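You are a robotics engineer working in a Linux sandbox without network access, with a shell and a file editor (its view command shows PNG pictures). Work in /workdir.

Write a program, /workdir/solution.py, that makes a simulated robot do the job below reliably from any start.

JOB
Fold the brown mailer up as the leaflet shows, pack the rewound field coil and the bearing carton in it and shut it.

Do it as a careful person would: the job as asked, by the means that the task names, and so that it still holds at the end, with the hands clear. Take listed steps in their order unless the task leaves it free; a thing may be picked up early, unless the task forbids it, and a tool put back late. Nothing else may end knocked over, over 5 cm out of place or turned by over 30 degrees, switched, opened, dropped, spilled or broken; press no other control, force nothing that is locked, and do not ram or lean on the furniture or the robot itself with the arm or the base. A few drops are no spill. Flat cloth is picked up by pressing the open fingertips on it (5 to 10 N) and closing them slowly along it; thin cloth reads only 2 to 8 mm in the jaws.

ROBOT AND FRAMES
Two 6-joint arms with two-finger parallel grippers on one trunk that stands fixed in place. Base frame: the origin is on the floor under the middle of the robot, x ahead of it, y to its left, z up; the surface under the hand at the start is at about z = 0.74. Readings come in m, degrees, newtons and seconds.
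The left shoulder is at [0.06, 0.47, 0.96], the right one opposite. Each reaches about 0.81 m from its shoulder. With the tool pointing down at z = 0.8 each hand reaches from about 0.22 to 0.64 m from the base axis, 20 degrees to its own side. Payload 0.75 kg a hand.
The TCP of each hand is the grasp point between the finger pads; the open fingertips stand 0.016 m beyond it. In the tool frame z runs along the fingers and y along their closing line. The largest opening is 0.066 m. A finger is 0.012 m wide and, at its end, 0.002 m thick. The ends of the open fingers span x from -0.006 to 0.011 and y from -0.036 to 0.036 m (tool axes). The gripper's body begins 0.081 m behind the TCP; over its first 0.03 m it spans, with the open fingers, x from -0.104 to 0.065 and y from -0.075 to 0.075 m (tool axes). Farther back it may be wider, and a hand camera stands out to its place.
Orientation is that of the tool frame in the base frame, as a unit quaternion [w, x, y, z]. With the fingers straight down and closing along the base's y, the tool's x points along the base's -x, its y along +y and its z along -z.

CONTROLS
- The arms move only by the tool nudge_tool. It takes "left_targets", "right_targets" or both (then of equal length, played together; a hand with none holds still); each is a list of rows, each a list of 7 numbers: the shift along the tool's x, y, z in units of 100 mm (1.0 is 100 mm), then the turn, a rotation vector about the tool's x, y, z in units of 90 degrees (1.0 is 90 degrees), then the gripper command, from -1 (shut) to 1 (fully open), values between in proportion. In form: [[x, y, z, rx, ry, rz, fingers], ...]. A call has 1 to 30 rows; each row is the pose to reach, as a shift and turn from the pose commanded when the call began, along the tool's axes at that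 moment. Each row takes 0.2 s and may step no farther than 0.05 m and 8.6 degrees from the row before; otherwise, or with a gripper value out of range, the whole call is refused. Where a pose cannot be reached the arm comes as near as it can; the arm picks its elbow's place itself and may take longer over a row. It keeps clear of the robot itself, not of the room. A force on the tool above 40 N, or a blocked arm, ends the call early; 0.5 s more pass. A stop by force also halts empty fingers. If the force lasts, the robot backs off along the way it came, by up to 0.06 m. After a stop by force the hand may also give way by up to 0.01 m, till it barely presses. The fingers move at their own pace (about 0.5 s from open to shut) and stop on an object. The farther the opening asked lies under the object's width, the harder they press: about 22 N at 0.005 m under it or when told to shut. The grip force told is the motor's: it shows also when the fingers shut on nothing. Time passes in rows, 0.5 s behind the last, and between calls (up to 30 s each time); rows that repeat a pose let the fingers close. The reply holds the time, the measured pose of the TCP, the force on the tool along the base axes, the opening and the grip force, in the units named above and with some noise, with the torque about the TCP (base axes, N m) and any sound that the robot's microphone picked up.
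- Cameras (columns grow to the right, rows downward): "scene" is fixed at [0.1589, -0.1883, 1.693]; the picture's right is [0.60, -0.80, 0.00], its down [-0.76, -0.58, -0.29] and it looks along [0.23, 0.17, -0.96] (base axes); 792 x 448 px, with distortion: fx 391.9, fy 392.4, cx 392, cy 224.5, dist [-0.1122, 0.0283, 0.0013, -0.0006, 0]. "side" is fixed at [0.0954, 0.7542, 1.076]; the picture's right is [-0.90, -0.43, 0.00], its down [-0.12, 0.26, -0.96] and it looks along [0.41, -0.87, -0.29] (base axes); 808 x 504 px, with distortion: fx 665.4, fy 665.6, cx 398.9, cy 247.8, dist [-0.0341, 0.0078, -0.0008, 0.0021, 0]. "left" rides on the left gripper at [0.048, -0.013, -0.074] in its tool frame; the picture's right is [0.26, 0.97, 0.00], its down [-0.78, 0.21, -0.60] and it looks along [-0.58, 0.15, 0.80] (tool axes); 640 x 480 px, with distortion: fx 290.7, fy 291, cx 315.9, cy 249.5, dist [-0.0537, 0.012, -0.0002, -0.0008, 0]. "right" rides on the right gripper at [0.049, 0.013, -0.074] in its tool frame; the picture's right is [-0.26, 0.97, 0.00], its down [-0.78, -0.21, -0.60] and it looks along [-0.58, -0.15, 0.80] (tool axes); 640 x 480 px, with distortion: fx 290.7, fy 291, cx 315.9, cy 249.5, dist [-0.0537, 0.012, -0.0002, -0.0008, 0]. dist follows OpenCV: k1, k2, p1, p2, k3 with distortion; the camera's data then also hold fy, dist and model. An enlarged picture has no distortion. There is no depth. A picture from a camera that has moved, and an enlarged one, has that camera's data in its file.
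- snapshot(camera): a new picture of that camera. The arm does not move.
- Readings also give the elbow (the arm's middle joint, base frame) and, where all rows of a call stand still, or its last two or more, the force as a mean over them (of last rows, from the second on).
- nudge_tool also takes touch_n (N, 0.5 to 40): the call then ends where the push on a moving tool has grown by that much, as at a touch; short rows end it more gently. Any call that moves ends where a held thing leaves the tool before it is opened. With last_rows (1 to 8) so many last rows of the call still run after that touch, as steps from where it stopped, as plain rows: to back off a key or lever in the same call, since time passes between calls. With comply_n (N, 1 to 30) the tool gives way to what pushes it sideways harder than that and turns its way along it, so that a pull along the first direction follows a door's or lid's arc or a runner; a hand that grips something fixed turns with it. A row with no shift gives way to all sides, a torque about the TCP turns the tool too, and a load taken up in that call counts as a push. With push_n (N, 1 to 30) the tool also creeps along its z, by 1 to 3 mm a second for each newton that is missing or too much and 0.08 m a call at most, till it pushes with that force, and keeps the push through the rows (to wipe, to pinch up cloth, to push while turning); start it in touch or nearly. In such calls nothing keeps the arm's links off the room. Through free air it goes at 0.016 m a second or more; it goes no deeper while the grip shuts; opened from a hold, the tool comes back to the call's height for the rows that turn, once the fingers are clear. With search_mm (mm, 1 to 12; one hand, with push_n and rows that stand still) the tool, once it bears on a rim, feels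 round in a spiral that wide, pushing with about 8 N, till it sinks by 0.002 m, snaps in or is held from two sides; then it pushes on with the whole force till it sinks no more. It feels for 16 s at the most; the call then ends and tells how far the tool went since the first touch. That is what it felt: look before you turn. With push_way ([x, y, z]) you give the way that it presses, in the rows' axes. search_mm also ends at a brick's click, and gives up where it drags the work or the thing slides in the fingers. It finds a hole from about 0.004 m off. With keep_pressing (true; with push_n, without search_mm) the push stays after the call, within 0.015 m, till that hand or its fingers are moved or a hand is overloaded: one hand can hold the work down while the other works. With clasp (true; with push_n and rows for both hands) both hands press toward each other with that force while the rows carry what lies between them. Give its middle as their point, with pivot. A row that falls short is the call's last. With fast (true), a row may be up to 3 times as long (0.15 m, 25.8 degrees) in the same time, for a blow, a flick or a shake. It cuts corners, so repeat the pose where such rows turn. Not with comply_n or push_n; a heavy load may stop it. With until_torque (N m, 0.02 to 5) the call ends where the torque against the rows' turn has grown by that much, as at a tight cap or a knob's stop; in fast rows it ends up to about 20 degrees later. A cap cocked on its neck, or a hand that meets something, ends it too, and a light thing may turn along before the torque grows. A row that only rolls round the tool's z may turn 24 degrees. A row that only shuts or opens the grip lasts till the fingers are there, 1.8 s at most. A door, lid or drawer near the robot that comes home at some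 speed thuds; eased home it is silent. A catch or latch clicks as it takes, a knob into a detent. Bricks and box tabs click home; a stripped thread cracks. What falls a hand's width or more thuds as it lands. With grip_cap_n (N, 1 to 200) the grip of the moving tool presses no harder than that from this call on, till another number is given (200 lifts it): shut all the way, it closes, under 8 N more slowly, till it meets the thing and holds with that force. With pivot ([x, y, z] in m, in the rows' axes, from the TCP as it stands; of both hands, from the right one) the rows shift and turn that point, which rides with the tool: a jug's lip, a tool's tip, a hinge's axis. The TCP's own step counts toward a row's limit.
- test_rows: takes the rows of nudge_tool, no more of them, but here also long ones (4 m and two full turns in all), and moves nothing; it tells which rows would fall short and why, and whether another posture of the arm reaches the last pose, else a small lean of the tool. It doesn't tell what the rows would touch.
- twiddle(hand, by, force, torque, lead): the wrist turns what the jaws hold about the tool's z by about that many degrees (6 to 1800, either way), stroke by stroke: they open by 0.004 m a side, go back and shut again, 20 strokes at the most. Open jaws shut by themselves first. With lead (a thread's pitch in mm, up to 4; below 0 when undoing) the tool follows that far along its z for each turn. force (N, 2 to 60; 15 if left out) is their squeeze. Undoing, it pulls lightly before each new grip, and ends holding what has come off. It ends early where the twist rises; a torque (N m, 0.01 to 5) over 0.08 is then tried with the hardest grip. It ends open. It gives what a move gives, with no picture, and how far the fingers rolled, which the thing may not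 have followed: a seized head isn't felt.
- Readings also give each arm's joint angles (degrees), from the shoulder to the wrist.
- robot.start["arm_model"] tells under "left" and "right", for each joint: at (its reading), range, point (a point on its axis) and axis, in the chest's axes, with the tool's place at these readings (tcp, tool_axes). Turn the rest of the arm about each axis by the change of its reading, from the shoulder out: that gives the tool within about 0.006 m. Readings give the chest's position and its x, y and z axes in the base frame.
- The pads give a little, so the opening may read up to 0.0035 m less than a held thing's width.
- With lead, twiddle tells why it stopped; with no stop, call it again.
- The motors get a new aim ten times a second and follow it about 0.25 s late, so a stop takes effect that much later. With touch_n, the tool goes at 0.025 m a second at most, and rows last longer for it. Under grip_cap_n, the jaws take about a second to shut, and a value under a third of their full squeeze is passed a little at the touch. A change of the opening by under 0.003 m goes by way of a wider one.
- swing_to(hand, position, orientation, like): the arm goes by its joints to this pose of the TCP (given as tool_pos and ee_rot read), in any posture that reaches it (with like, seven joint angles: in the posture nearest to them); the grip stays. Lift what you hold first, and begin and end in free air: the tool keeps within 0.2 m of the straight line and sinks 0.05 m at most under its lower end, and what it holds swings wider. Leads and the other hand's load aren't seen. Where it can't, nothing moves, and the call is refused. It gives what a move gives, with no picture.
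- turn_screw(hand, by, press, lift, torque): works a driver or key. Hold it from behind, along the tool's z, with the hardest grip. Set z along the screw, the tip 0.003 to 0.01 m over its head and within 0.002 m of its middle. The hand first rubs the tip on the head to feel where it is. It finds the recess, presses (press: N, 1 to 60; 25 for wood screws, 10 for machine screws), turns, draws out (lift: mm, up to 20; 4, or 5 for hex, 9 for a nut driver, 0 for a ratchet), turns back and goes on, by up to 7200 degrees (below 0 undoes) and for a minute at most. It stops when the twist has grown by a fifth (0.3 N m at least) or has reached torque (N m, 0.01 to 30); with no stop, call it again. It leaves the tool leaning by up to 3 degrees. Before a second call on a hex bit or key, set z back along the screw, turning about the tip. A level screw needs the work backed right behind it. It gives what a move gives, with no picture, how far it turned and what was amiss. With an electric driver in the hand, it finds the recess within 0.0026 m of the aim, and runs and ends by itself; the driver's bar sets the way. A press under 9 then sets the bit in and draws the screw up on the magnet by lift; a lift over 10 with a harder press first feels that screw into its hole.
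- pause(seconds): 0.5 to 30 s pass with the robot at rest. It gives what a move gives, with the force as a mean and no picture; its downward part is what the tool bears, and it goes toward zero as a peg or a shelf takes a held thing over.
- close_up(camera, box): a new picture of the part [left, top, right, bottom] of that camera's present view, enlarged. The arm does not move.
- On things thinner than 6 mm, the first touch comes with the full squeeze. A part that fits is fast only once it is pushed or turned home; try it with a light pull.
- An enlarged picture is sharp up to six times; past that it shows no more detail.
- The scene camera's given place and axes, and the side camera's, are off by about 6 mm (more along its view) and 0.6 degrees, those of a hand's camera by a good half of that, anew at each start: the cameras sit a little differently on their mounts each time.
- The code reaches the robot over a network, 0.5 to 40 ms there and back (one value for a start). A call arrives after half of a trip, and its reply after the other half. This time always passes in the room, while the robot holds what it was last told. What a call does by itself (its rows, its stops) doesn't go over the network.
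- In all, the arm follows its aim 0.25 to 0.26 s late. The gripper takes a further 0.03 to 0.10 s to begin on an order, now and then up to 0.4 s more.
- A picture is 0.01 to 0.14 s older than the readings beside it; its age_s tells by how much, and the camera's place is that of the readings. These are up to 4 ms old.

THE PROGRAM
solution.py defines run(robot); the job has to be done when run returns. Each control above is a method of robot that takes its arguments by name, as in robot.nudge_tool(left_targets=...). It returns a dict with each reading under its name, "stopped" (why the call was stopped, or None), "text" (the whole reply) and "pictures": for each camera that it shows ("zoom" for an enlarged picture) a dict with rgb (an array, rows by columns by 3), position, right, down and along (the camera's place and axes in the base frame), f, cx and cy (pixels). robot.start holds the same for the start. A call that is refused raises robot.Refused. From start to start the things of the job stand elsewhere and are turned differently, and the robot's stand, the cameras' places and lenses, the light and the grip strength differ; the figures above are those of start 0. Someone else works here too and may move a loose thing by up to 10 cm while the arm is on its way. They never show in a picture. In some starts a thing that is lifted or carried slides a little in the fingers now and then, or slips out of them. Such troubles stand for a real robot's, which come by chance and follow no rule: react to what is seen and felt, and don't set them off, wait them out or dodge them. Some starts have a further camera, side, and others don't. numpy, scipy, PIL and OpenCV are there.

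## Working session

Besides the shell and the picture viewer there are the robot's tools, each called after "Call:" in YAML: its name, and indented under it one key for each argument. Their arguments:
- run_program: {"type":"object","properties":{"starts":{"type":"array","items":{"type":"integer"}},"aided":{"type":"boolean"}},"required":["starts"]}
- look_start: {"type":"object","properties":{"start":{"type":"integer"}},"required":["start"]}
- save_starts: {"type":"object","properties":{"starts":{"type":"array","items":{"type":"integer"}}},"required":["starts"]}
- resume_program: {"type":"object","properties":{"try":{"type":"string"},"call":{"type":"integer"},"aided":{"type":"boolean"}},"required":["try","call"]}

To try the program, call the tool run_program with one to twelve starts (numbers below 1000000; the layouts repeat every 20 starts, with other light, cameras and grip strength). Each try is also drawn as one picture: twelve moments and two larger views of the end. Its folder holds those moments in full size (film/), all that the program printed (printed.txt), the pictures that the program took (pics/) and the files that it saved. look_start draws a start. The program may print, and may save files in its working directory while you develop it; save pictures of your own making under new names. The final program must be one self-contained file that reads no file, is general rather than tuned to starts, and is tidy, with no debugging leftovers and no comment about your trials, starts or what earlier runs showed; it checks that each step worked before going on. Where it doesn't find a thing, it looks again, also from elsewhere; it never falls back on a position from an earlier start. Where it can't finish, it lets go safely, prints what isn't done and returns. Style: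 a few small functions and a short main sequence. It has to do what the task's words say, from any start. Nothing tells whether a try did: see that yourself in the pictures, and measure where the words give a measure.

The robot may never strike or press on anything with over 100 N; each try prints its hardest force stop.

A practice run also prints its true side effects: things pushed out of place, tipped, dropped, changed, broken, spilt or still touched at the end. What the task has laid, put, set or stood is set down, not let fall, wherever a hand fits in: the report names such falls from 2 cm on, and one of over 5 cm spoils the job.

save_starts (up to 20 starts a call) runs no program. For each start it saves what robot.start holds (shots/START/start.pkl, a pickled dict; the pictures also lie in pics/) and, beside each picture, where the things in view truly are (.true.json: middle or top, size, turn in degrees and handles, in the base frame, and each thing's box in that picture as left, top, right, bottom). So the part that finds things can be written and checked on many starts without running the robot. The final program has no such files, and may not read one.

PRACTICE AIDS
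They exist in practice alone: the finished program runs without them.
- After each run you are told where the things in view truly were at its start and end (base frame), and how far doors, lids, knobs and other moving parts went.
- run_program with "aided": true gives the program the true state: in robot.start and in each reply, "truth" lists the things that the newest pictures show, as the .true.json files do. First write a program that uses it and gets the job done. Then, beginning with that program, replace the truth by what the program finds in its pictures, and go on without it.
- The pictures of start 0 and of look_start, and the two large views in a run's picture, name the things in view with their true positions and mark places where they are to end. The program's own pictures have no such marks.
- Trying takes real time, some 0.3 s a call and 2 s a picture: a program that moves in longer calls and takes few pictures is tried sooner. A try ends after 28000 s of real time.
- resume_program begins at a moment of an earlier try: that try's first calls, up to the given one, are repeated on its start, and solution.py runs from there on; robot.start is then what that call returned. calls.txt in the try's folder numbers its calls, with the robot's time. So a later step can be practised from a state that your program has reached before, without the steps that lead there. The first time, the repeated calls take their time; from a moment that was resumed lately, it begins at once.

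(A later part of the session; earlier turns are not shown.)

```bash
cd /workdir && ls -la . src old tmp runs && cat src/a_arm.py
```

```text
.:
total 88
drwxr-xr-x 10 agent agent  4096 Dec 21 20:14 .
drwxr-xr-x 22 root  root   4096 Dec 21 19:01 ..
drwxr-xr-x  2 agent agent  4096 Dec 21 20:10 __pycache__
-rw-r--r--  1 agent agent  1578 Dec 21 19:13 kin.py
-rwxr-xr-x  1 agent agent    64 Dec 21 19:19 last.sh
-rwxr-xr-x  1 agent agent    95 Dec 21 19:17 mk.sh
-rw-r--r--  1 agent agent   821 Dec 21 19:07 mont.py
drwxr-xr-x  2 agent agent  4096 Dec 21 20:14 old
drwxr-xr-x  2 agent agent  4096 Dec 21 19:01 pics
-rw-r--r--  1 agent agent 10963 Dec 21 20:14 rep.py
drwxr-xr-x 16 agent agent  4096 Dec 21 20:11 runs
drwxr-xr-x 22 agent agent  4096 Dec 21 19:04 shots
-rw-r--r--  1 agent agent 11431 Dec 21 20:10 solution.py
drwxr-xr-x  2 agent agent  4096 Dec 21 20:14 src
drwxr-xr-x  3 agent agent  4096 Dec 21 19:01 start0
drwxr-xr-x  2 agent agent  4096 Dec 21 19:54 tmp
-rw-r--r--  1 agent agent  3992 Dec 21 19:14 vis0.py

old:
total 40
drwxr-xr-x  2 agent agent 4096 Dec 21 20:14 .
drwxr-xr-x 10 agent agent 4096 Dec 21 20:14 ..
-rw-r--r--  1 agent agent 7469 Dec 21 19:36 ctl.py
-rw-r--r--  1 agent agent  967 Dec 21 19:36 e0.py
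-rw-r--r--  1 agent agent 1563 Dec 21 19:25 e1.py
-rw-r--r--  1 agent agent 2643 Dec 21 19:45 e2.py
-rw-r--r--  1 agent agent 1417 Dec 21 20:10 e3.py
-rw-r--r--  1 agent agent  454 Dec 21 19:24 jl.py
-rw-r--r--  1 agent agent 2620 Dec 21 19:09 lib0.py

runs:
total 64
drwxr-xr-x 16 agent agent 4096 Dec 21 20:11 .
drwxr-xr-x 10 agent agent 4096 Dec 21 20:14 ..
drwxr-xr-x  4 agent agent 4096 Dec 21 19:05 002_start0
drwxr-xr-x  4 agent agent 4096 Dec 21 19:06 003_start0
drwxr-xr-x  4 agent agent 4096 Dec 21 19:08 004_start0
drwxr-xr-x  4 agent agent 4096 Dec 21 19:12 005_start0
drwxr-xr-x  4 agent agent 4096 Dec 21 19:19 006_start0
drwxr-xr-x  4 agent agent 4096 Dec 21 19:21 007_start0
drwxr-xr-x  4 agent agent 4096 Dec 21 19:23 008_start0
drwxr-xr-x  4 agent agent 4096 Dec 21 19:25 009_start0
drwxr-xr-x  4 agent agent 4096 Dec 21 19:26 010_start0
drwxr-xr-x  4 agent agent 4096 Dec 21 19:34 011_start0
drwxr-xr-x  4 agent agent 4096 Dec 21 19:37 012_start0
drwxr-xr-x  4 agent agent 4096 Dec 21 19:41 013_start0
drwxr-xr-x  4 agent agent 4096 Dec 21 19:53 014_start0
drwxr-xr-x  4 agent agent 4096 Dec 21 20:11 015_start0

src:
total 24
drwxr-xr-x  2 agent agent  4096 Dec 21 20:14 .
drwxr-xr-x 10 agent agent  4096 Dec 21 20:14 ..
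-rw-r--r--  1 agent agent 11181 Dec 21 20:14 a_arm.py
-rw-r--r--  1 agent agent  2930 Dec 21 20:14 b_box.py

tmp:
total 57988
drwxr-xr-x  2 agent agent    4096 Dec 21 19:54 .
drwxr-xr-x 10 agent agent    4096 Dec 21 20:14 ..
-rw-r--r--  1 agent agent 2484157 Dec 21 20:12 a.png
-rw-r--r--  1 agent agent 1324157 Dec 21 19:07 b.png
-rw-r--r--  1 agent agent    1622 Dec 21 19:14 cal.py
-rw-r--r--  1 agent agent     996 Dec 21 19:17 cal2.py
-rw-r--r--  1 agent agent     688 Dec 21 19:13 db.py
-rw-r--r--  1 agent agent    2817 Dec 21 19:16 fing.py
-rw-r--r--  1 agent agent 1032166 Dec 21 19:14 fit0.png
-rw-r--r--  1 agent agent  986037 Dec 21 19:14 fit1.png
-rw-r--r--  1 agent agent  952430 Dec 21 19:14 fit10.png
-rw-r--r--  1 agent agent 1005856 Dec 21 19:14 fit11.png
-rw-r--r--  1 agent agent 1078108 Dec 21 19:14 fit12.png
-rw-r--r--  1 agent agent 1084190 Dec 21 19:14 fit13.png
-rw-r--r--  1 agent agent 1038670 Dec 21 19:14 fit14.png
-rw-r--r--  1 agent agent 1031330 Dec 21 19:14 fit15.png
-rw-r--r--  1 agent agent 1031293 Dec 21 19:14 fit16.png
-rw-r--r--  1 agent agent 1043668 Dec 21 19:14 fit17.png
-rw-r--r--  1 agent agent 1015301 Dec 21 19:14 fit18.png
-rw-r--r--  1 agent agent 1131152 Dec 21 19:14 fit19.png
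-rw-r--r--  1 agent agent 1042570 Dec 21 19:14 fit2.png
-rw-r--r--  1 agent agent 1068584 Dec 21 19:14 fit20.png
-rw-r--r--  1 agent agent 1024031 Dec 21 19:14 fit21.png
-rw-r--r--  1 agent agent 1089642 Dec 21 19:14 fit22.png
-rw-r--r--  1 agent agent 1058879 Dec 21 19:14 fit23.png
-rw-r--r--  1 agent agent 1007451 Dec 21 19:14 fit24.png
-rw-r--r--  1 agent agent 1015024 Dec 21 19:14 fit25.png
-rw-r--r--  1 agent agent 1122654 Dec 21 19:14 fit26.png
-rw-r--r--  1 agent agent  989416 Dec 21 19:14 fit27.png
-rw-r--r--  1 agent agent  973114 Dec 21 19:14 fit28.png
-rw-r--r--  1 agent agent 1144017 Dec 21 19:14 fit29.png
-rw-r--r--  1 agent agent 1035204 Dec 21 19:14 fit3.png
-rw-r--r--  1 agent agent  990872 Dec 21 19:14 fit30.png
-rw-r--r--  1 agent agent  996341 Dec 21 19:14 fit31.png
-rw-r--r--  1 agent agent 1010638 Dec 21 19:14 fit32.png
-rw-r--r--  1 agent agent 1055384 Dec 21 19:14 fit33.png
-rw-r--r--  1 agent agent 1028765 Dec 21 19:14 fit34.png
-rw-r--r--  1 agent agent  996369 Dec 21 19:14 fit35.png
-rw-r--r--  1 agent agent  977946 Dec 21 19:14 fit36.png
-rw-r--r--  1 agent agent  973405 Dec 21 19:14 fit37.png
-rw-r--r--  1 agent agent  994184 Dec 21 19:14 fit38.png
-rw-r--r--  1 agent agent  943912 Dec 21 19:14 fit39.png
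-rw-r--r--  1 agent agent 1054086 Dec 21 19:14 fit4.png
-rw-r--r--  1 agent agent  915302 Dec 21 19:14 fit40.png
-rw-r--r--  1 agent agent 1035365 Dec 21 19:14 fit41.png
-rw-r--r--  1 agent agent 1021709 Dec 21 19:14 fit42.png
-rw-r--r--  1 agent agent 1024234 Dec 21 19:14 fit43.png
-rw-r--r--  1 agent agent 1120229 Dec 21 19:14 fit5.png
-rw-r--r--  1 agent agent 1075306 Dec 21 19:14 fit6.png
-rw-r--r--  1 agent agent  943451 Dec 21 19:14 fit7.png
-rw-r--r--  1 agent agent 1114607 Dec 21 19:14 fit8.png
-rw-r--r--  1 agent agent 1109536 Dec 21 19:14 fit9.png
-rw-r--r--  1 agent agent    1154 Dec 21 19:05 geo.py
-rw-r--r--  1 agent agent    1423 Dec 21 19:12 kin.py
-rw-r--r--  1 agent agent    1035 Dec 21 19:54 lay.py
-rw-r--r--  1 agent agent 2955898 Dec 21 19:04 m0.png
-rw-r--r--  1 agent agent 3067719 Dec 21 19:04 m12.png
-rw-r--r--  1 agent agent 1024275 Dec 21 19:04 m18.png
-rw-r--r--  1 agent agent 2961306 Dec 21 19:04 m6.png
-rw-r--r--  1 agent agent   33803 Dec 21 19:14 pnp.pkl
-rw-r--r--  1 agent agent     819 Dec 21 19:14 pnp.py
-rw-r--r--  1 agent agent    1052 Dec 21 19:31 stiff.py
-rw-r--r--  1 agent agent     739 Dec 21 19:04 tab.py
"""Fold the brown mailer, pack the field coil and the bearing carton in it, and shut it.

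Lengths are in mm. The mailer's frame has its origin under the middle of the floor panel, u toward
the lid, v to the left and z up. Moves are written for the left hand and mirrored for the right.
"""
import cv2
import numpy as np
from scipy.ndimage import map_coordinates
from scipy.optimize import least_squares
from scipy.spatial.transform import Rotation

rad = np.radians
X, Y, Z = np.eye(3)


class Trouble(Exception):
    """A step that could not be done."""


def turn(vector):
    return Rotation.from_rotvec(vector).as_matrix()


def rotvec(matrix):
    return Rotation.from_matrix(matrix).as_rotvec()


def about(axis, degrees):
    return turn(np.multiply(axis, rad(degrees)))


def cos(degrees):
    return np.cos(rad(degrees))


def sin(degrees):
    return np.sin(rad(degrees))


# ---------------------------------------------------------------- arms

UPPER_ARM, FOREARM, HAND = np.array([59.55, 0, 300]), 300, 199.8
LIMITS = rad([[-175, -104, 2, -175, -105, -175], [175, 70, 178, 175, 126, 175]])
STIFFNESS = 1000 * np.array([43, 265, 227, 10.4, 60, 10.4])
TIP = np.array([2.5, 0, 15.3])
OPEN = 66
MIDDLE = np.array([350, 0, 850])


def chain(side, q):
    """The tool's place and axes, and each joint's place and axis."""
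    shoulder = np.array([60, 470 * side, 960])
    waist = turn(Z * q[0])
    upper = waist @ turn(Y * q[1])
    fore = upper @ turn(Y * q[2])
    rolled = fore @ turn(Z * q[3])
    tool = rolled @ turn(Y * q[4]) @ turn(Z * q[5])
    elbow = shoulder + upper @ UPPER_ARM
    wrist = elbow + fore[:, 2] * FOREARM
    places = np.array([shoulder, shoulder, elbow, wrist, wrist, wrist])
    axes = np.array([Z, waist[:, 1], waist[:, 1], fore[:, 2], rolled[:, 1], tool[:, 2]])
    return wrist + tool[:, 2] * HAND, tool, places, axes


def forward(side, q):
    return chain(side, q)[:2]


def jacobian(side, q):
    p, _, places, axes = chain(side, q)
    return np.vstack([np.cross(axes, p - places).T, axes.T])


def inverse(side, p, R):
    w = p - R[:, 2] * HAND - [60, 470 * side, 960]
    upper, kink = np.linalg.norm(UPPER_ARM), np.arctan2(UPPER_ARM[0], UPPER_ARM[2])
    bend = np.arccos(np.clip((w @ w - upper ** 2 - FOREARM ** 2) / (2 * upper * FOREARM), -1, 1))
    waist = np.arctan2(w[1], w[0])
    lift = np.arctan2(np.hypot(*w[:2]), w[2]) - np.arctan2(FOREARM * np.sin(bend), upper + FOREARM * np.cos(bend))
    W = (turn(Z * waist) @ turn(Y * (lift + bend))).T @ R
    return np.array([waist, lift - kink, bend + kink, np.arctan2(W[1, 2], W[0, 2]),
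                     np.arccos(np.clip(W[2, 2], -1, 1)), np.arctan2(W[2, 1], -W[2, 0])])


def gap(a, b):
    """Shift and turn that lead from pose b to pose a."""
    return np.r_[a[0] - b[0], rotvec(a[1] @ b[1].T)]


class Arm:
    """One arm, with a running estimate of how its soft joints trail their commands.

    The estimate holds the error of the remembered command (6 numbers), each joint's friction
    band (6) and steady lag (6), and what the arm's weight adds to lag (3) and band (2).
    """

    def __init__(self, name, reply):
        self.name, self.side = name, 1 if name == "left" else -1
        self.offset, self.way, self.grip = np.zeros(6), np.zeros(6), OPEN
        self.state = np.r_[np.zeros(6), rad([.15, .7, .45, .25, .2, .2]), np.zeros(11)]
        self.doubt = np.diag(rad([0] * 6 + [.06, .2, .15, .1, .1, .1, .05, .2, .15, .05, .1, .05,
                                            .5, .3, .2, .2, .2]) ** 2)
        self.read(reply)
        self.restart()

    def read(self, reply):
        q = rad(np.delete(reply[self.name + "_joint angles"], 2)) * [self.side * -1, 1, 1, self.side * -1, 1, self.side * -1]
        told = (1000 * np.array(reply[self.name + "_tool_pos"]),
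                Rotation.from_quat(np.roll(reply[self.name + "_ee_rot"], -1)).as_matrix())
        weight = np.array([10] * 3 + [1000] * 3)
        self.q = q + np.linalg.lstsq(np.vstack([jacobian(self.side, q) * weight[:, None], 2000 * np.eye(6)]),
                                     np.r_[gap(told, forward(self.side, q)) * weight, np.zeros(6)], rcond=None)[0]
        self.opening = 1000 * reply[self.name + "_opening"]

    def restart(self):
        """Take up from where the arm stands, as the robot does after a stop."""
        self.goal, self.sent = self.q.copy(), forward(self.side, self.q)
        self.doubt[:6], self.doubt[:, :6] = 0, 0
        self.doubt[:6, :6] = np.diag([4] * 3 + [.01] * 3) ** 2

    def lag_terms(self, q, way):
        p, R, places, axes = chain(self.side, q)
        lever = -np.cross(axes, p - 120 * R[:, 2] - places)[:, 2] / [1, 500, 300, 1, 80, 1]
        weight = np.zeros((6, 5))
        weight[[1, 2, 4], [0, 1, 2]] = lever[[1, 2, 4]]
        weight[[1, 2], [3, 4]] = way[1:3] * (1 - abs(lever[1:3]))
        return np.hstack([-np.diag(way), np.eye(6), weight])

    def command(self, q, way, force):
        """Joint command under which the arm comes to q and presses there with this force."""
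        return q - self.lag_terms(q, way) @ self.state[6:] + jacobian(self.side, q)[:3].T @ force / STIFFNESS

    def learn(self, before):
        """Kalman update from a stop in free air."""
        moved = ((abs(self.q - before) > rad(.1)) | ((self.goal - self.q) * self.way > 0)) & (self.way != 0)
        here, J = forward(self.side, self.q), jacobian(self.side, self.q)
        carry = np.eye(6)
        carry[:3, 3:] = np.cross(here[0] - MIDDLE, np.eye(3))
        H = np.hstack([carry, J @ self.lag_terms(self.q, self.way)])
        noise = J * (rad([.05, .12, .1, .12, .1, .12]) * np.where(moved, 1, 8)) ** 2 @ J.T
        self.doubt += np.diag(rad([0] * 6 + [.005] * 6 + [.01, .03, .03, .02, .02, .02] + [0] * 5) ** 2)
        gain = self.doubt @ H.T @ np.linalg.inv(H @ self.doubt @ H.T + noise + np.diag([.2] * 3 + [.001] * 3) ** 2)
        self.state += gain @ (gap(here, self.sent) - H @ self.state)
        self.doubt -= gain @ H @ self.doubt
        fix = carry @ self.state[:6]
        self.sent = self.sent[0] + fix[:3], turn(fix[3:]) @ self.sent[1]
        self.state[:6] = 0

    def joints(self, pose):
        q = inverse(self.side, *pose[:2]) - self.offset
        if (q < LIMITS[0]).any() or (q > LIMITS[1]).any():
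            raise Trouble(f"a place is out of the {self.name} arm's reach")
        return q

    def actual(self):
        return (*forward(self.side, self.q + self.offset), self.grip)

    def aim(self):
        return (*forward(self.side, self.goal + self.offset), self.grip)

    def line(self, poses, step):
        """Joint rows along straight lines through the poses."""
        rows, (p0, R0, g0) = [], self.aim()
        for p, R, g in poses:
            w = rotvec(R0.T @ R)
            n = max(1, int(np.ceil(max(np.linalg.norm(p - p0) / step, np.linalg.norm(w) / rad(7.5)) - .01)))
            rows += [(self.joints((p0 + (p - p0) * t, R0 @ turn(w * t))), g) for t in np.arange(1, n + 1) / n]
            p0, R0 = p, R
        return rows


class Rig:
    """Both arms: turns lists of poses into calls of the robot."""

    def __init__(self, robot):
        self.robot, self.reply = robot, robot.start
        self.left, self.right = Arm("left", robot.start), Arm("right", robot.start)

    def take(self, reply):
        self.reply = reply
        self.left.read(reply)
        self.right.read(reply)

    def send(self, plans, **options):
        """Play rows of (command, goal, way, grip), cut up into the steps that the robot takes."""
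        rows, last = [], {arm: inverse(arm.side, *arm.sent) for arm in plans}
        for k in range(max(map(len, plans.values()))):
            row = {arm: plan[min(k, len(plan) - 1)] for arm, plan in plans.items()}
            steps = [gap(forward(arm.side, row[arm][0]), forward(arm.side, last[arm])) for arm in plans]
            n = max(1, *(int(np.ceil(max(np.linalg.norm(s[:3]) / 46, np.linalg.norm(s[3:]) / rad(8.1)))) for s in steps))
            rows += [{arm: (last[arm] + (row[arm][0] - last[arm]) * j / n, *row[arm][1:]) for arm in plans}
                     for j in range(1, n + 1)]
            last = {arm: row[arm][0] for arm in plans}
        for first in range(0, len(rows), 30):
            targets = {arm.name + "_targets": [] for arm in plans}
            for arm in plans:
                p0, R0 = arm.sent
                for row in rows[first:first + 30]:
                    command, arm.goal, arm.way, arm.grip = row[arm]
                    p, R = arm.sent = forward(arm.side, command)
                    targets[arm.name + "_targets"].append(
                        np.r_[R0.T @ (p - p0) / 100, rotvec(R0.T @ R) / rad(90), 2 * arm.grip / OPEN - 1].tolist())
            self.take(self.robot.nudge_tool(**targets, **options))
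            if self.reply["stopped"] or any("out of reach" in key for key in self.reply):
                for arm in plans:
                    arm.restart()
                return False
        return True

    def play(self, paths, press=0, rest=False, free=False, **options):
        """Follow joint rows. press: N downward; rest: end with the joints' friction unloaded;
        free: the path ends in free air, where the arms' lag can be learned."""
        plans, force = {}, -Z * press
        for arm, rows in paths.items():
            way, mark, plans[arm] = arm.way, arm.q, []
            for q, grip in rows + rows[-1:] * free:
                moves = abs(q - mark) > rad(.04)
                way, mark = np.where(moves, np.sign(q - mark), way), np.where(moves, q, mark)
                plans[arm].append((arm.command(q, way, force), q, way, grip))
            if rest:
                plans[arm].append((arm.command(q, 0 * way, force), q, 0 * way, grip))
        before = {arm: arm.q for arm in paths}
        done = self.send(plans, **options)
        for arm in paths if done and free else ():
            arm.learn(before[arm])
        return done

    def move(self, arm, *poses, step=40, **options):
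        return self.play({arm: arm.line(poses, step)}, **options)

    def swing(self, targets):
        """Go through free air by the joints, both arms at once if both are given."""
        paths = {}
        for arm, pose in targets.items():
            q = arm.joints(pose)
            steps = jacobian(arm.side, (q + arm.goal) / 2) @ (q - arm.goal)
            n = 1 + int(max(np.linalg.norm(steps[:3]) / 42, np.linalg.norm(steps[3:]) / rad(7.4)))
            paths[arm] = [(arm.goal + (q - arm.goal) * k / n, pose[2]) for k in range(1, n + 1)]
        return self.play(paths, free=True, grip_cap_n=200)

    def reach(self, arm, *poses, within=.8, step=40):
        """Move through free air and trim the last pose until the arm truly stands there."""
        self.move(arm, *poses, step=step, free=True)
        for _ in range(3):
            if np.linalg.norm(arm.actual()[0] - poses[-1][0]) < within:
                break
            self.move(arm, poses[-1], free=True)

    def jaws(self, arm, opening, **options):
        return self.move(arm, (*arm.aim()[:2], opening), **options)

    def wait(self, seconds):
        self.take(self.robot.pause(seconds=seconds))
```

```bash
cd /workdir && cat src/b_box.py && cat rep.py
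```

```text
# ---------------------------------------------------------------- the mailer

CARD = 3
EAR = [(59.6, 90), (118, 90), (116, 116.7), (101, 142), (63.5, 142), (59.6, 139)]
WING = [(123, 82), (222.5, 82), (203.5, 136), (169, 136), (153, 125), (138, 112), (128.5, 99.5), (124.5, 90)]
TUCK = [(228.6, 77.5), (266, 77.5), (274, 76), (280.4, 71.5), (284.9, 65), (286.5, 57)]


def band(u0, u1, v0, v1):
    return [(u0, v0), (u1, v0), (u1, v1), (u0, v1)]


def die_cut():
    """Each panel's parent, a point on its crease, the crease's axis and its outline on the flat blank."""
    panels = {"floor": (None, (0, 0), X, band(-56.5, 56.5, -93.3, 93.3)),
              "front": ("floor", (-56.5, 0), Y, band(-119.5, -56.5, -90, 90)),
              "back": ("floor", (56.5, 0), -Y, band(56.5, 119.5, -90, 90)),
              "lid": ("back", (119.5, 0), -Y, band(119.5, 228.6, -82, 82)),
              "tuck": ("lid", (228.6, 0), -Y, [(u, -v) for u, v in TUCK] + TUCK[::-1])}
    for name, s in ("left ", 1), ("right ", -1):
        for part, parent, v, outline in (
                ("front ear", "front", 90, [(-u, v) for u, v in EAR[::-1]]), ("back ear", "back", 90, EAR),
                ("wing", "lid", 82, WING), ("outer", "floor", 93.3, band(-58, 58, 93.3, 156.3)),
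                ("top", name + "outer", 156.3, band(-54, 54, 156.3, 163.1)),
                ("inner", name + "top", 163.1, [(-54, 163.1), (54, 163.1), (51, 224.2), (-51, 224.2)])):
            panels[name + part] = parent, (0, s * v), s * X, [(a, s * b) for a, b in outline[::s]]
    return panels


PANELS = die_cut()


class Mailer:
    """Where the mailer lies and how far each crease is folded (degrees)."""

    def __init__(self, origin, heading):
        self.origin, self.heading, self.folds = np.array(origin, float), heading, dict.fromkeys(PANELS, 0.)

    def frames(self):
        """For each panel, the turn and shift that carry it from the flat blank to its place."""
        frames = {None: (about(Z, self.heading), self.origin)}
        for name, (parent, point, axis, _) in PANELS.items():
            (R, p), crease = frames[parent], np.r_[point, CARD / 2]
            folded = R @ about(axis, self.folds[name])
            frames[name] = folded, p + (R - folded) @ crease
        return frames

    def pose(self, arm, place, roll, lean=0, pitch=0, grip=0, finger=0):
        """The pose that puts a fingertip at a place given for the left side.

        The hand, pointing down, has its camera at the bearing `roll` from u; then it leans
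        toward its own side and pitches toward the robot. finger: 1 or -1 along the left
        tool's y, or 0 for midway between both.
        """
        s, M = arm.side, about(Z, self.heading)
        R = M @ about(Y, -pitch) @ about(X, -s * lean) @ about(Z, s * roll) @ np.diag([1, -1, -1])
        return self.origin + M @ np.multiply(place, [1, s, 1]) - R @ (TIP + Y * s * finger * grip / 2), R, grip
"""Offline stand-in for the robot, from my own measurements; for checking paths only."""
import mujoco,numpy as np,cv2,sys,pickle,copy
from scipy.spatial.transform import Rotation as Rot
from scipy.spatial import ConvexHull
G={}; exec(open('/workdir/src/a_arm.py').read()+open('/workdir/src/b_box.py').read(),G)
PANELS,forward,inverse=G['PANELS'],G['forward'],G['inverse']
f=lambda a:' '.join(f'{x:.5f}' for x in np.ravel(a))
LONG={'floor':'brown mailer','front':'front wall','back':'back wall','lid':'lid','tuck':'tuck flap','wing':'lid wing','outer':'outer wall','top':'wall top','inner':'inner wall'}
def longname(n):
    if n=='floor': return 'brown mailer'
    w=n.split(' ',1); return 'brown mailer '+(LONG[n] if len(w)==1 else w[0]+' '+LONG.get(w[1],w[1]))
def xml(P):
    A=[]
    def mesh(n,v): A.append(f'<mesh name="{n}" vertex="{f(np.array(v)/1000)}"/>')
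    def box(n,lo,hi,x=''): lo,hi=np.array(lo)/1e3,np.array(hi)/1e3; return f'<geom name="{n}" type="box" pos="{f((lo+hi)/2)}" size="{f(abs(hi-lo)/2)}" {x}/>'
    def panel(n):
        par,pt,ax,o=PANELS[n]; o=np.array(o,float); x=f'class="card"'
        if n=='floor':
            g=box(n,[-56.5,-84.4,0],[56.5,84.4,3],x)
            for s in (1,-1):
                g+=box(f'floor{s}',[-56.5,s*89,0],[56.5,s*93.3,3],x)
                for a,b in ((-56.5,-41.7),(-17.8,17.8),(41.7,56.5)): g+=box(f'floor{s}{a}',[a,s*84.4,0],[b,s*89,3],x)
            j='<freejoint name="floor"/>'
        else:
            c=np.r_[pt,1.5]; mesh(n,[(*p,z) for p in o for z in (0,3)]); g=f'<geom name="{n}" type="mesh" mesh="{n}" {x}/>'
            L=np.ptp(o[abs((o-pt)@np.array([abs(ax[1]),abs(ax[0])]))<1e-6]@abs(ax[:2]))/1000; k=P['k']*L
            j=f'<joint name="{n}" pos="{f(c/1000)}" axis="{f(ax)}" stiffness="{k}" damping="{k*0.03}" armature="2e-6" range="-90 176"/>'
            if 'inner' in n:
                s=np.sign(pt[1])
                for a in (1,-1): g+=box(f'{n} tab{a}',[a*19,s*224.2,0],[a*39,s*226.5,3],x)
        return f'<body name="{n}">{j}{g}'+''.join(panel(c) for c in PANELS if PANELS[c][0]==n)+'</body>'
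    def arm(n,s):
        K=G['STIFFNESS']/1000; db=np.radians([.13,.7,.45,.22,.2,.15]); h=199.8+15.3; out=''
        J=lambda i,ax:f'<joint name="{n}{i}" axis="{ax}" damping="{K[i]*0.09}" armature="{K[i]*0.002}" frictionloss="{K[i]*db[i]}"/><inertial pos="0 0 0.05" mass="0.3" diaginertia=".001 .001 .001"/>'
        g=box(n+'-rail',[-19,-76,h-111],[21,76,h-84],'class="hand"')+box(n+'-cube',[40,-13*s-13,h-100],[65,-13*s+13,h-74],'class="hand"')+box(n+'-motor',[-30,-15,h-150],[20,15,h-111],'class="hand"')+box(n+'-d405',[-104,-22,h-155],[-30,22,h-110],'class="hand"')+box(n+'-wrist',[-30,-30,-25],[30,30,h-150],'class="hand"')
        for k in (1,-1):
            mesh(f'{n}f{k}',[(x,k*y,h-z) for z,xs,ys in ((0,(-2.5,7.5),(0,1.6)),(58,(-23,25),(4,26)),(84,(-16,18),(5,25))) for x in xs for y in ys])
            g+=f'<body gravcomp="1"><joint name="{n}g{k}" type="slide" axis="0 {k} 0" range="0 0.033" damping="60" armature="0.3"/><inertial pos="0 0 0.15" mass="0.05" diaginertia="1e-4 1e-4 1e-4"/><geom name="{n}-finger{k}" type="mesh" mesh="{n}f{k}" class="hand" friction="{P["mu"]}" contype="{2 if s>0 else 4}" conaffinity="{5 if s>0 else 3}"/></body>'
        g=g.replace('class="hand"/>',f'class="hand" contype="{2 if s>0 else 4}" conaffinity="{5 if s>0 else 3}"/>'); B='<body gravcomp="1"'
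        fore=f'<geom name="{n}-forearm" type="capsule" fromto="0 0 0 0 0 .26" size=".03" class="hand" contype="{2 if s>0 else 4}" conaffinity="{5 if s>0 else 3}"/>'
        return f'{B} pos=".06 {.47*s} .96">{J(0,"0 0 1")}{B}>{J(1,"0 1 0")}{B} pos=".05955 0 .3">{J(2,"0 1 0")}{fore}{B} pos="0 0 .3">{J(3,"0 0 1")}{B}>{J(4,"0 1 0")}{B}>{J(5,"0 0 1")}{g}'+'</body>'*6
    W=panel('floor')+arm('left',1)+arm('right',-1)+box('table',[P['edge'],-450,700],[900,700,740])+box('slab',[-200,-600,835],[160,600,875])
    W+=f'<geom name="leaflet" type="box" pos="{P["leaf"]/1000+0.065} 0 0.86" size=".002 .2 .135" euler="0 28 0"/>'
    for n,sz,m,p in (('rewound field coil',(31,23,8.5),.12,P['coil']),('bearing carton',(25,25,8.5),.07,P['carton'])):
        W+=f'<body name="{n}" pos="{p[0]/1000} {p[1]/1000} .7486" euler="0 0 {p[2]}"><freejoint/><geom name="{n}" type="box" size="{f(np.array(sz)/1000)}" mass="{m}" rgba=".2 .3 .8 1"/></body>'
    act=''.join(f'<position name="{n}{i}" joint="{n}{i}" kp="{G["STIFFNESS"][i]/1000}"/>' for n in('left','right') for i in range(6))+''.join(f'<position joint="{n}g1" kp="17000" forcerange="-44 44"/>' for n in('left','right'))
    eq=''.join(f'<joint joint1="{n}g1" joint2="{n}g-1" solref=".004 1" solimp=".99 .999 .001"/>' for n in('left','right'))
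    return f'''<mujoco><option timestep="0.001" cone="elliptic" impratio="10" integrator="implicitfast" noslip_iterations="{P['noslip']}"><flag multiccd="enable"/></option>
<default><geom friction="{P['mc']}" solref=".003 1" solimp=".97 .995 .001" rgba=".7 .7 .6 1"/><default class="card"><geom density="{P['rho']}" rgba=".8 .6 .4 1"/></default><default class="hand"><geom mass="0" rgba=".3 .3 .3 1"/></default></default>
<asset>{"".join(A)}</asset><worldbody>{W}</worldbody><actuator>{act}</actuator><equality>{eq}</equality>
<contact>{"".join(f'<exclude body1="{s} outer" body2="{s} inner"/>' for s in("left","right"))}</contact></mujoco>'''
class Robot:
    class Refused(Exception): pass
    def __init__(s,**kw):
        P=s.P=dict(dict(k=0.4,rho=160,mu=1.2,mc=0.5,noslip=0,x=335,y=30,a=0,edge=170,leaf=660,coil=(470,-260,20),carton=(350,-290,40)),**kw)
        s.m=m=mujoco.MjModel.from_xml_string(xml(P)); s.d=d=mujoco.MjData(m)
        d.qpos[:7]=[P['x']/1000,P['y']/1000,.7401,np.cos(np.radians(P['a']/2)),0,0,np.sin(np.radians(P['a']/2))]
        s.cmd={}; s.jq={}
        for i,(n,sd,p) in enumerate((('left',1,[337,104,1040]),('right',-1,[368,-263,975]))):
            s.cmd[n]=(np.array(p,float),np.diag([-1.,1,-1])); q=inverse(sd,*s.cmd[n]); s.jq[n]=[m.joint(f'{n}{k}').qposadr[0] for k in range(6)]
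            d.qpos[s.jq[n]]=q; d.ctrl[6*i:6*i+6]=q; d.ctrl[12+i]=.033
            for k in (1,-1): d.joint(f'{n}g{k}').qpos=.033
        s.aim=d.ctrl.copy(); s.hq=[m.joint(n).qposadr[0] for n in PANELS if n!='floor']; s.rest=np.zeros(len(s.hq)); s.seen={}; s.shots=[]; s.q4=180; s.film=None
        s.step(.1); s.start=s.reply()
    def step(s,T,to=None):
        m,d=s.m,s.d; a0=s.aim.copy(); n=int(round(T/.02))
        for k in range(n):
            if to is not None: s.aim=a0+(to-a0)*(k+1)/n; s.aim[12:]=to[12:]
            d.ctrl[:12]+=(s.aim[:12]-d.ctrl[:12])*.2; d.ctrl[12:]+=np.clip(s.aim[12:]-d.ctrl[12:],-.0014,.0014)
            mujoco.mj_step(m,d,20); th=d.qpos[s.hq]; y=np.radians(13); r=s.rest
            r=np.maximum(r,.57*(th-y)); t=.668*(th-y); r=np.where(t>r,r+(t-r)*.02/8,r)
            el=y+.75*abs(r); r=np.where(r-th>np.where(th<r*.5,y,y+.3*abs(r)),r-.02*np.maximum(r-th-y,0),r)
            s.rest=r; m.qpos_spring[s.hq]=r
            for c in range(d.ncon):
                g=[m.geom(i).name for i in d.contact[c].geom]
                if any('-' in x and x[:2] in('le','ri') and 'tab' not in x[-6:] for x in g) or 'leaflet' in g:
                    F=np.zeros(6); mujoco.mj_contactForce(m,d,c,F); key=' / '.join(sorted(x if x[:5]!='floor' else 'floor' for x in g)); s.seen[key]=max(s.seen.get(key,0),F[0])
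        s.q4=min(s.q4,*np.degrees(d.ctrl[[4,10]]))
    def reply(s):
        d=s.d; r=dict(stopped=None,t=round(d.time,1),pictures={})
        for n,sd in (('left',1),('right',-1)):
            q=d.qpos[s.jq[n]]; p,R=forward(sd,q)
            r.update({n+'_tool_pos':p/1000,n+'_ee_rot':np.roll(Rot.from_matrix(R).as_quat(),1),n+'_joint angles':np.insert(np.degrees(q)*[-sd,1,1,-sd,1,-sd],2,0),n+'_opening':2*d.joint(n+'g1').qpos[0],n+'_contact_force':[0,0,0],n+'_grip_force':0})
        T=[]
        for n,(par,pt,ax,o) in PANELS.items():
            b=d.body(n); R=b.xmat.reshape(3,3); o=np.array(o); T.append(dict(name=longname(n),centre=b.xpos+R@np.r_[(o.min(0)+o.max(0))/2,1.5]/1000,yaw=np.degrees(np.arctan2(R[1,0],R[0,0]))-90,tilt=np.degrees(np.arccos(R[2,2])),now=0 if n=='floor' else np.degrees(d.joint(n).qpos[0])))
        for n in ('rewound field coil','bearing carton'):
            b=d.body(n); T.append(dict(name=n,centre=b.xpos.copy(),yaw=np.degrees(np.arctan2(b.xmat[3],b.xmat[0]))))
        r['truth']=T; return r
    def nudge_tool(s,left_targets=None,right_targets=None,grip_cap_n=None,**kw):
        base=dict(s.cmd); rows=dict(left=left_targets,right=right_targets)
        for k in range(len(left_targets or right_targets)):
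            to=s.aim.copy()
            for i,(n,sd) in enumerate((('left',1),('right',-1))):
                if not rows[n]: continue
                r=np.array(rows[n][k]); p,R=base[n]; new=(p+R@r[:3]*100,R@Rot.from_rotvec(r[3:6]*np.pi/2).as_matrix()); e=G['gap'](new,s.cmd[n])
                if np.linalg.norm(e[:3])>50 or np.linalg.norm(e[3:])>np.radians(8.6): raise s.Refused('step')
                s.cmd[n]=new; to[6*i:6*i+6]=inverse(sd,*new); to[12+i]=(r[6]+1)*.0165-(.002 if r[6]<-.99 else 0)
                if grip_cap_n: s.m.actuator_forcerange[12+i]=[-2*min(22,grip_cap_n),44]
            s.step(.2,to)
            if s.film is not None and k%s.film==0: s.shot()
        s.step(.5); return s.reply()
    def pause(s,seconds): s.step(seconds); return s.reply()
    def snapshot(s,camera): return dict(s.reply(),pictures={camera:None})
    def save(s): return pickle.dumps((s.d,s.cmd,s.aim,s.rest,s.m.actuator_forcerange.copy()))
    def load(s,b): s.d,s.cmd,s.aim,s.rest,s.m.actuator_forcerange[:]=pickle.loads(b); s.m.qpos_spring[s.hq]=s.rest; s.start=s.reply()
    def shot(s,tag='',views=((200,25),),size=420,span=.42):
        m,d=s.m,s.d; ims=[]; c=d.body('floor').xpos+[0,0,.08]
        for az,el in getattr(s,'views',views):
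            V=(G['about'](G['Z'],az)@G['about'](G['Y'],-el))[:,[1,2,0]]; im=np.full((size,size,3),235,'u1'); zb=np.full((size,size),-9.)
                if m.geom(g).name in('table','slab','leaflet') or m.geom_type[g]==3: continue
                v=m.mesh_vert[m.mesh_vertadr[m.geom_dataid[g]]:][:m.mesh_vertnum[m.geom_dataid[g]]] if m.geom_type[g]==7 else np.array([(a,b,e) for a in(-1,1) for b in(-1,1) for e in(-1,1)])*m.geom_size[g]
                v=(v@d.geom_xmat[g].reshape(3,3).T+d.geom_xpos[g]-c)@V*size/getattr(s,'span',span)*[1,-1,1]+[size/2,size/2,0]; H=ConvexHull(v)
                for t,e in zip(H.simplices,H.equations):
                    if e[2]<.02: continue
                    k=np.zeros((size,size),'u1'); cv2.fillConvexPoly(k,np.round(v[t,:2]).astype('i4'),1); y,x=np.nonzero(k); z=np.clip(-(e[0]*x+e[1]*y+e[3])/e[2],v[t,2].min(),v[t,2].max())/1000; ok=z>zb[y,x]
                    zb[y[ok],x[ok]]=z[ok]; im[y[ok],x[ok]]=m.geom_rgba[g,2::-1]*255*(.62+.38*(e[:3]@[.45,-.75,.48]))
            cv2.putText(im,f'{d.time:.1f} {tag}',(4,14),0,.45,(0,0,160),1); ims.append(im)
        s.shots+=ims
```

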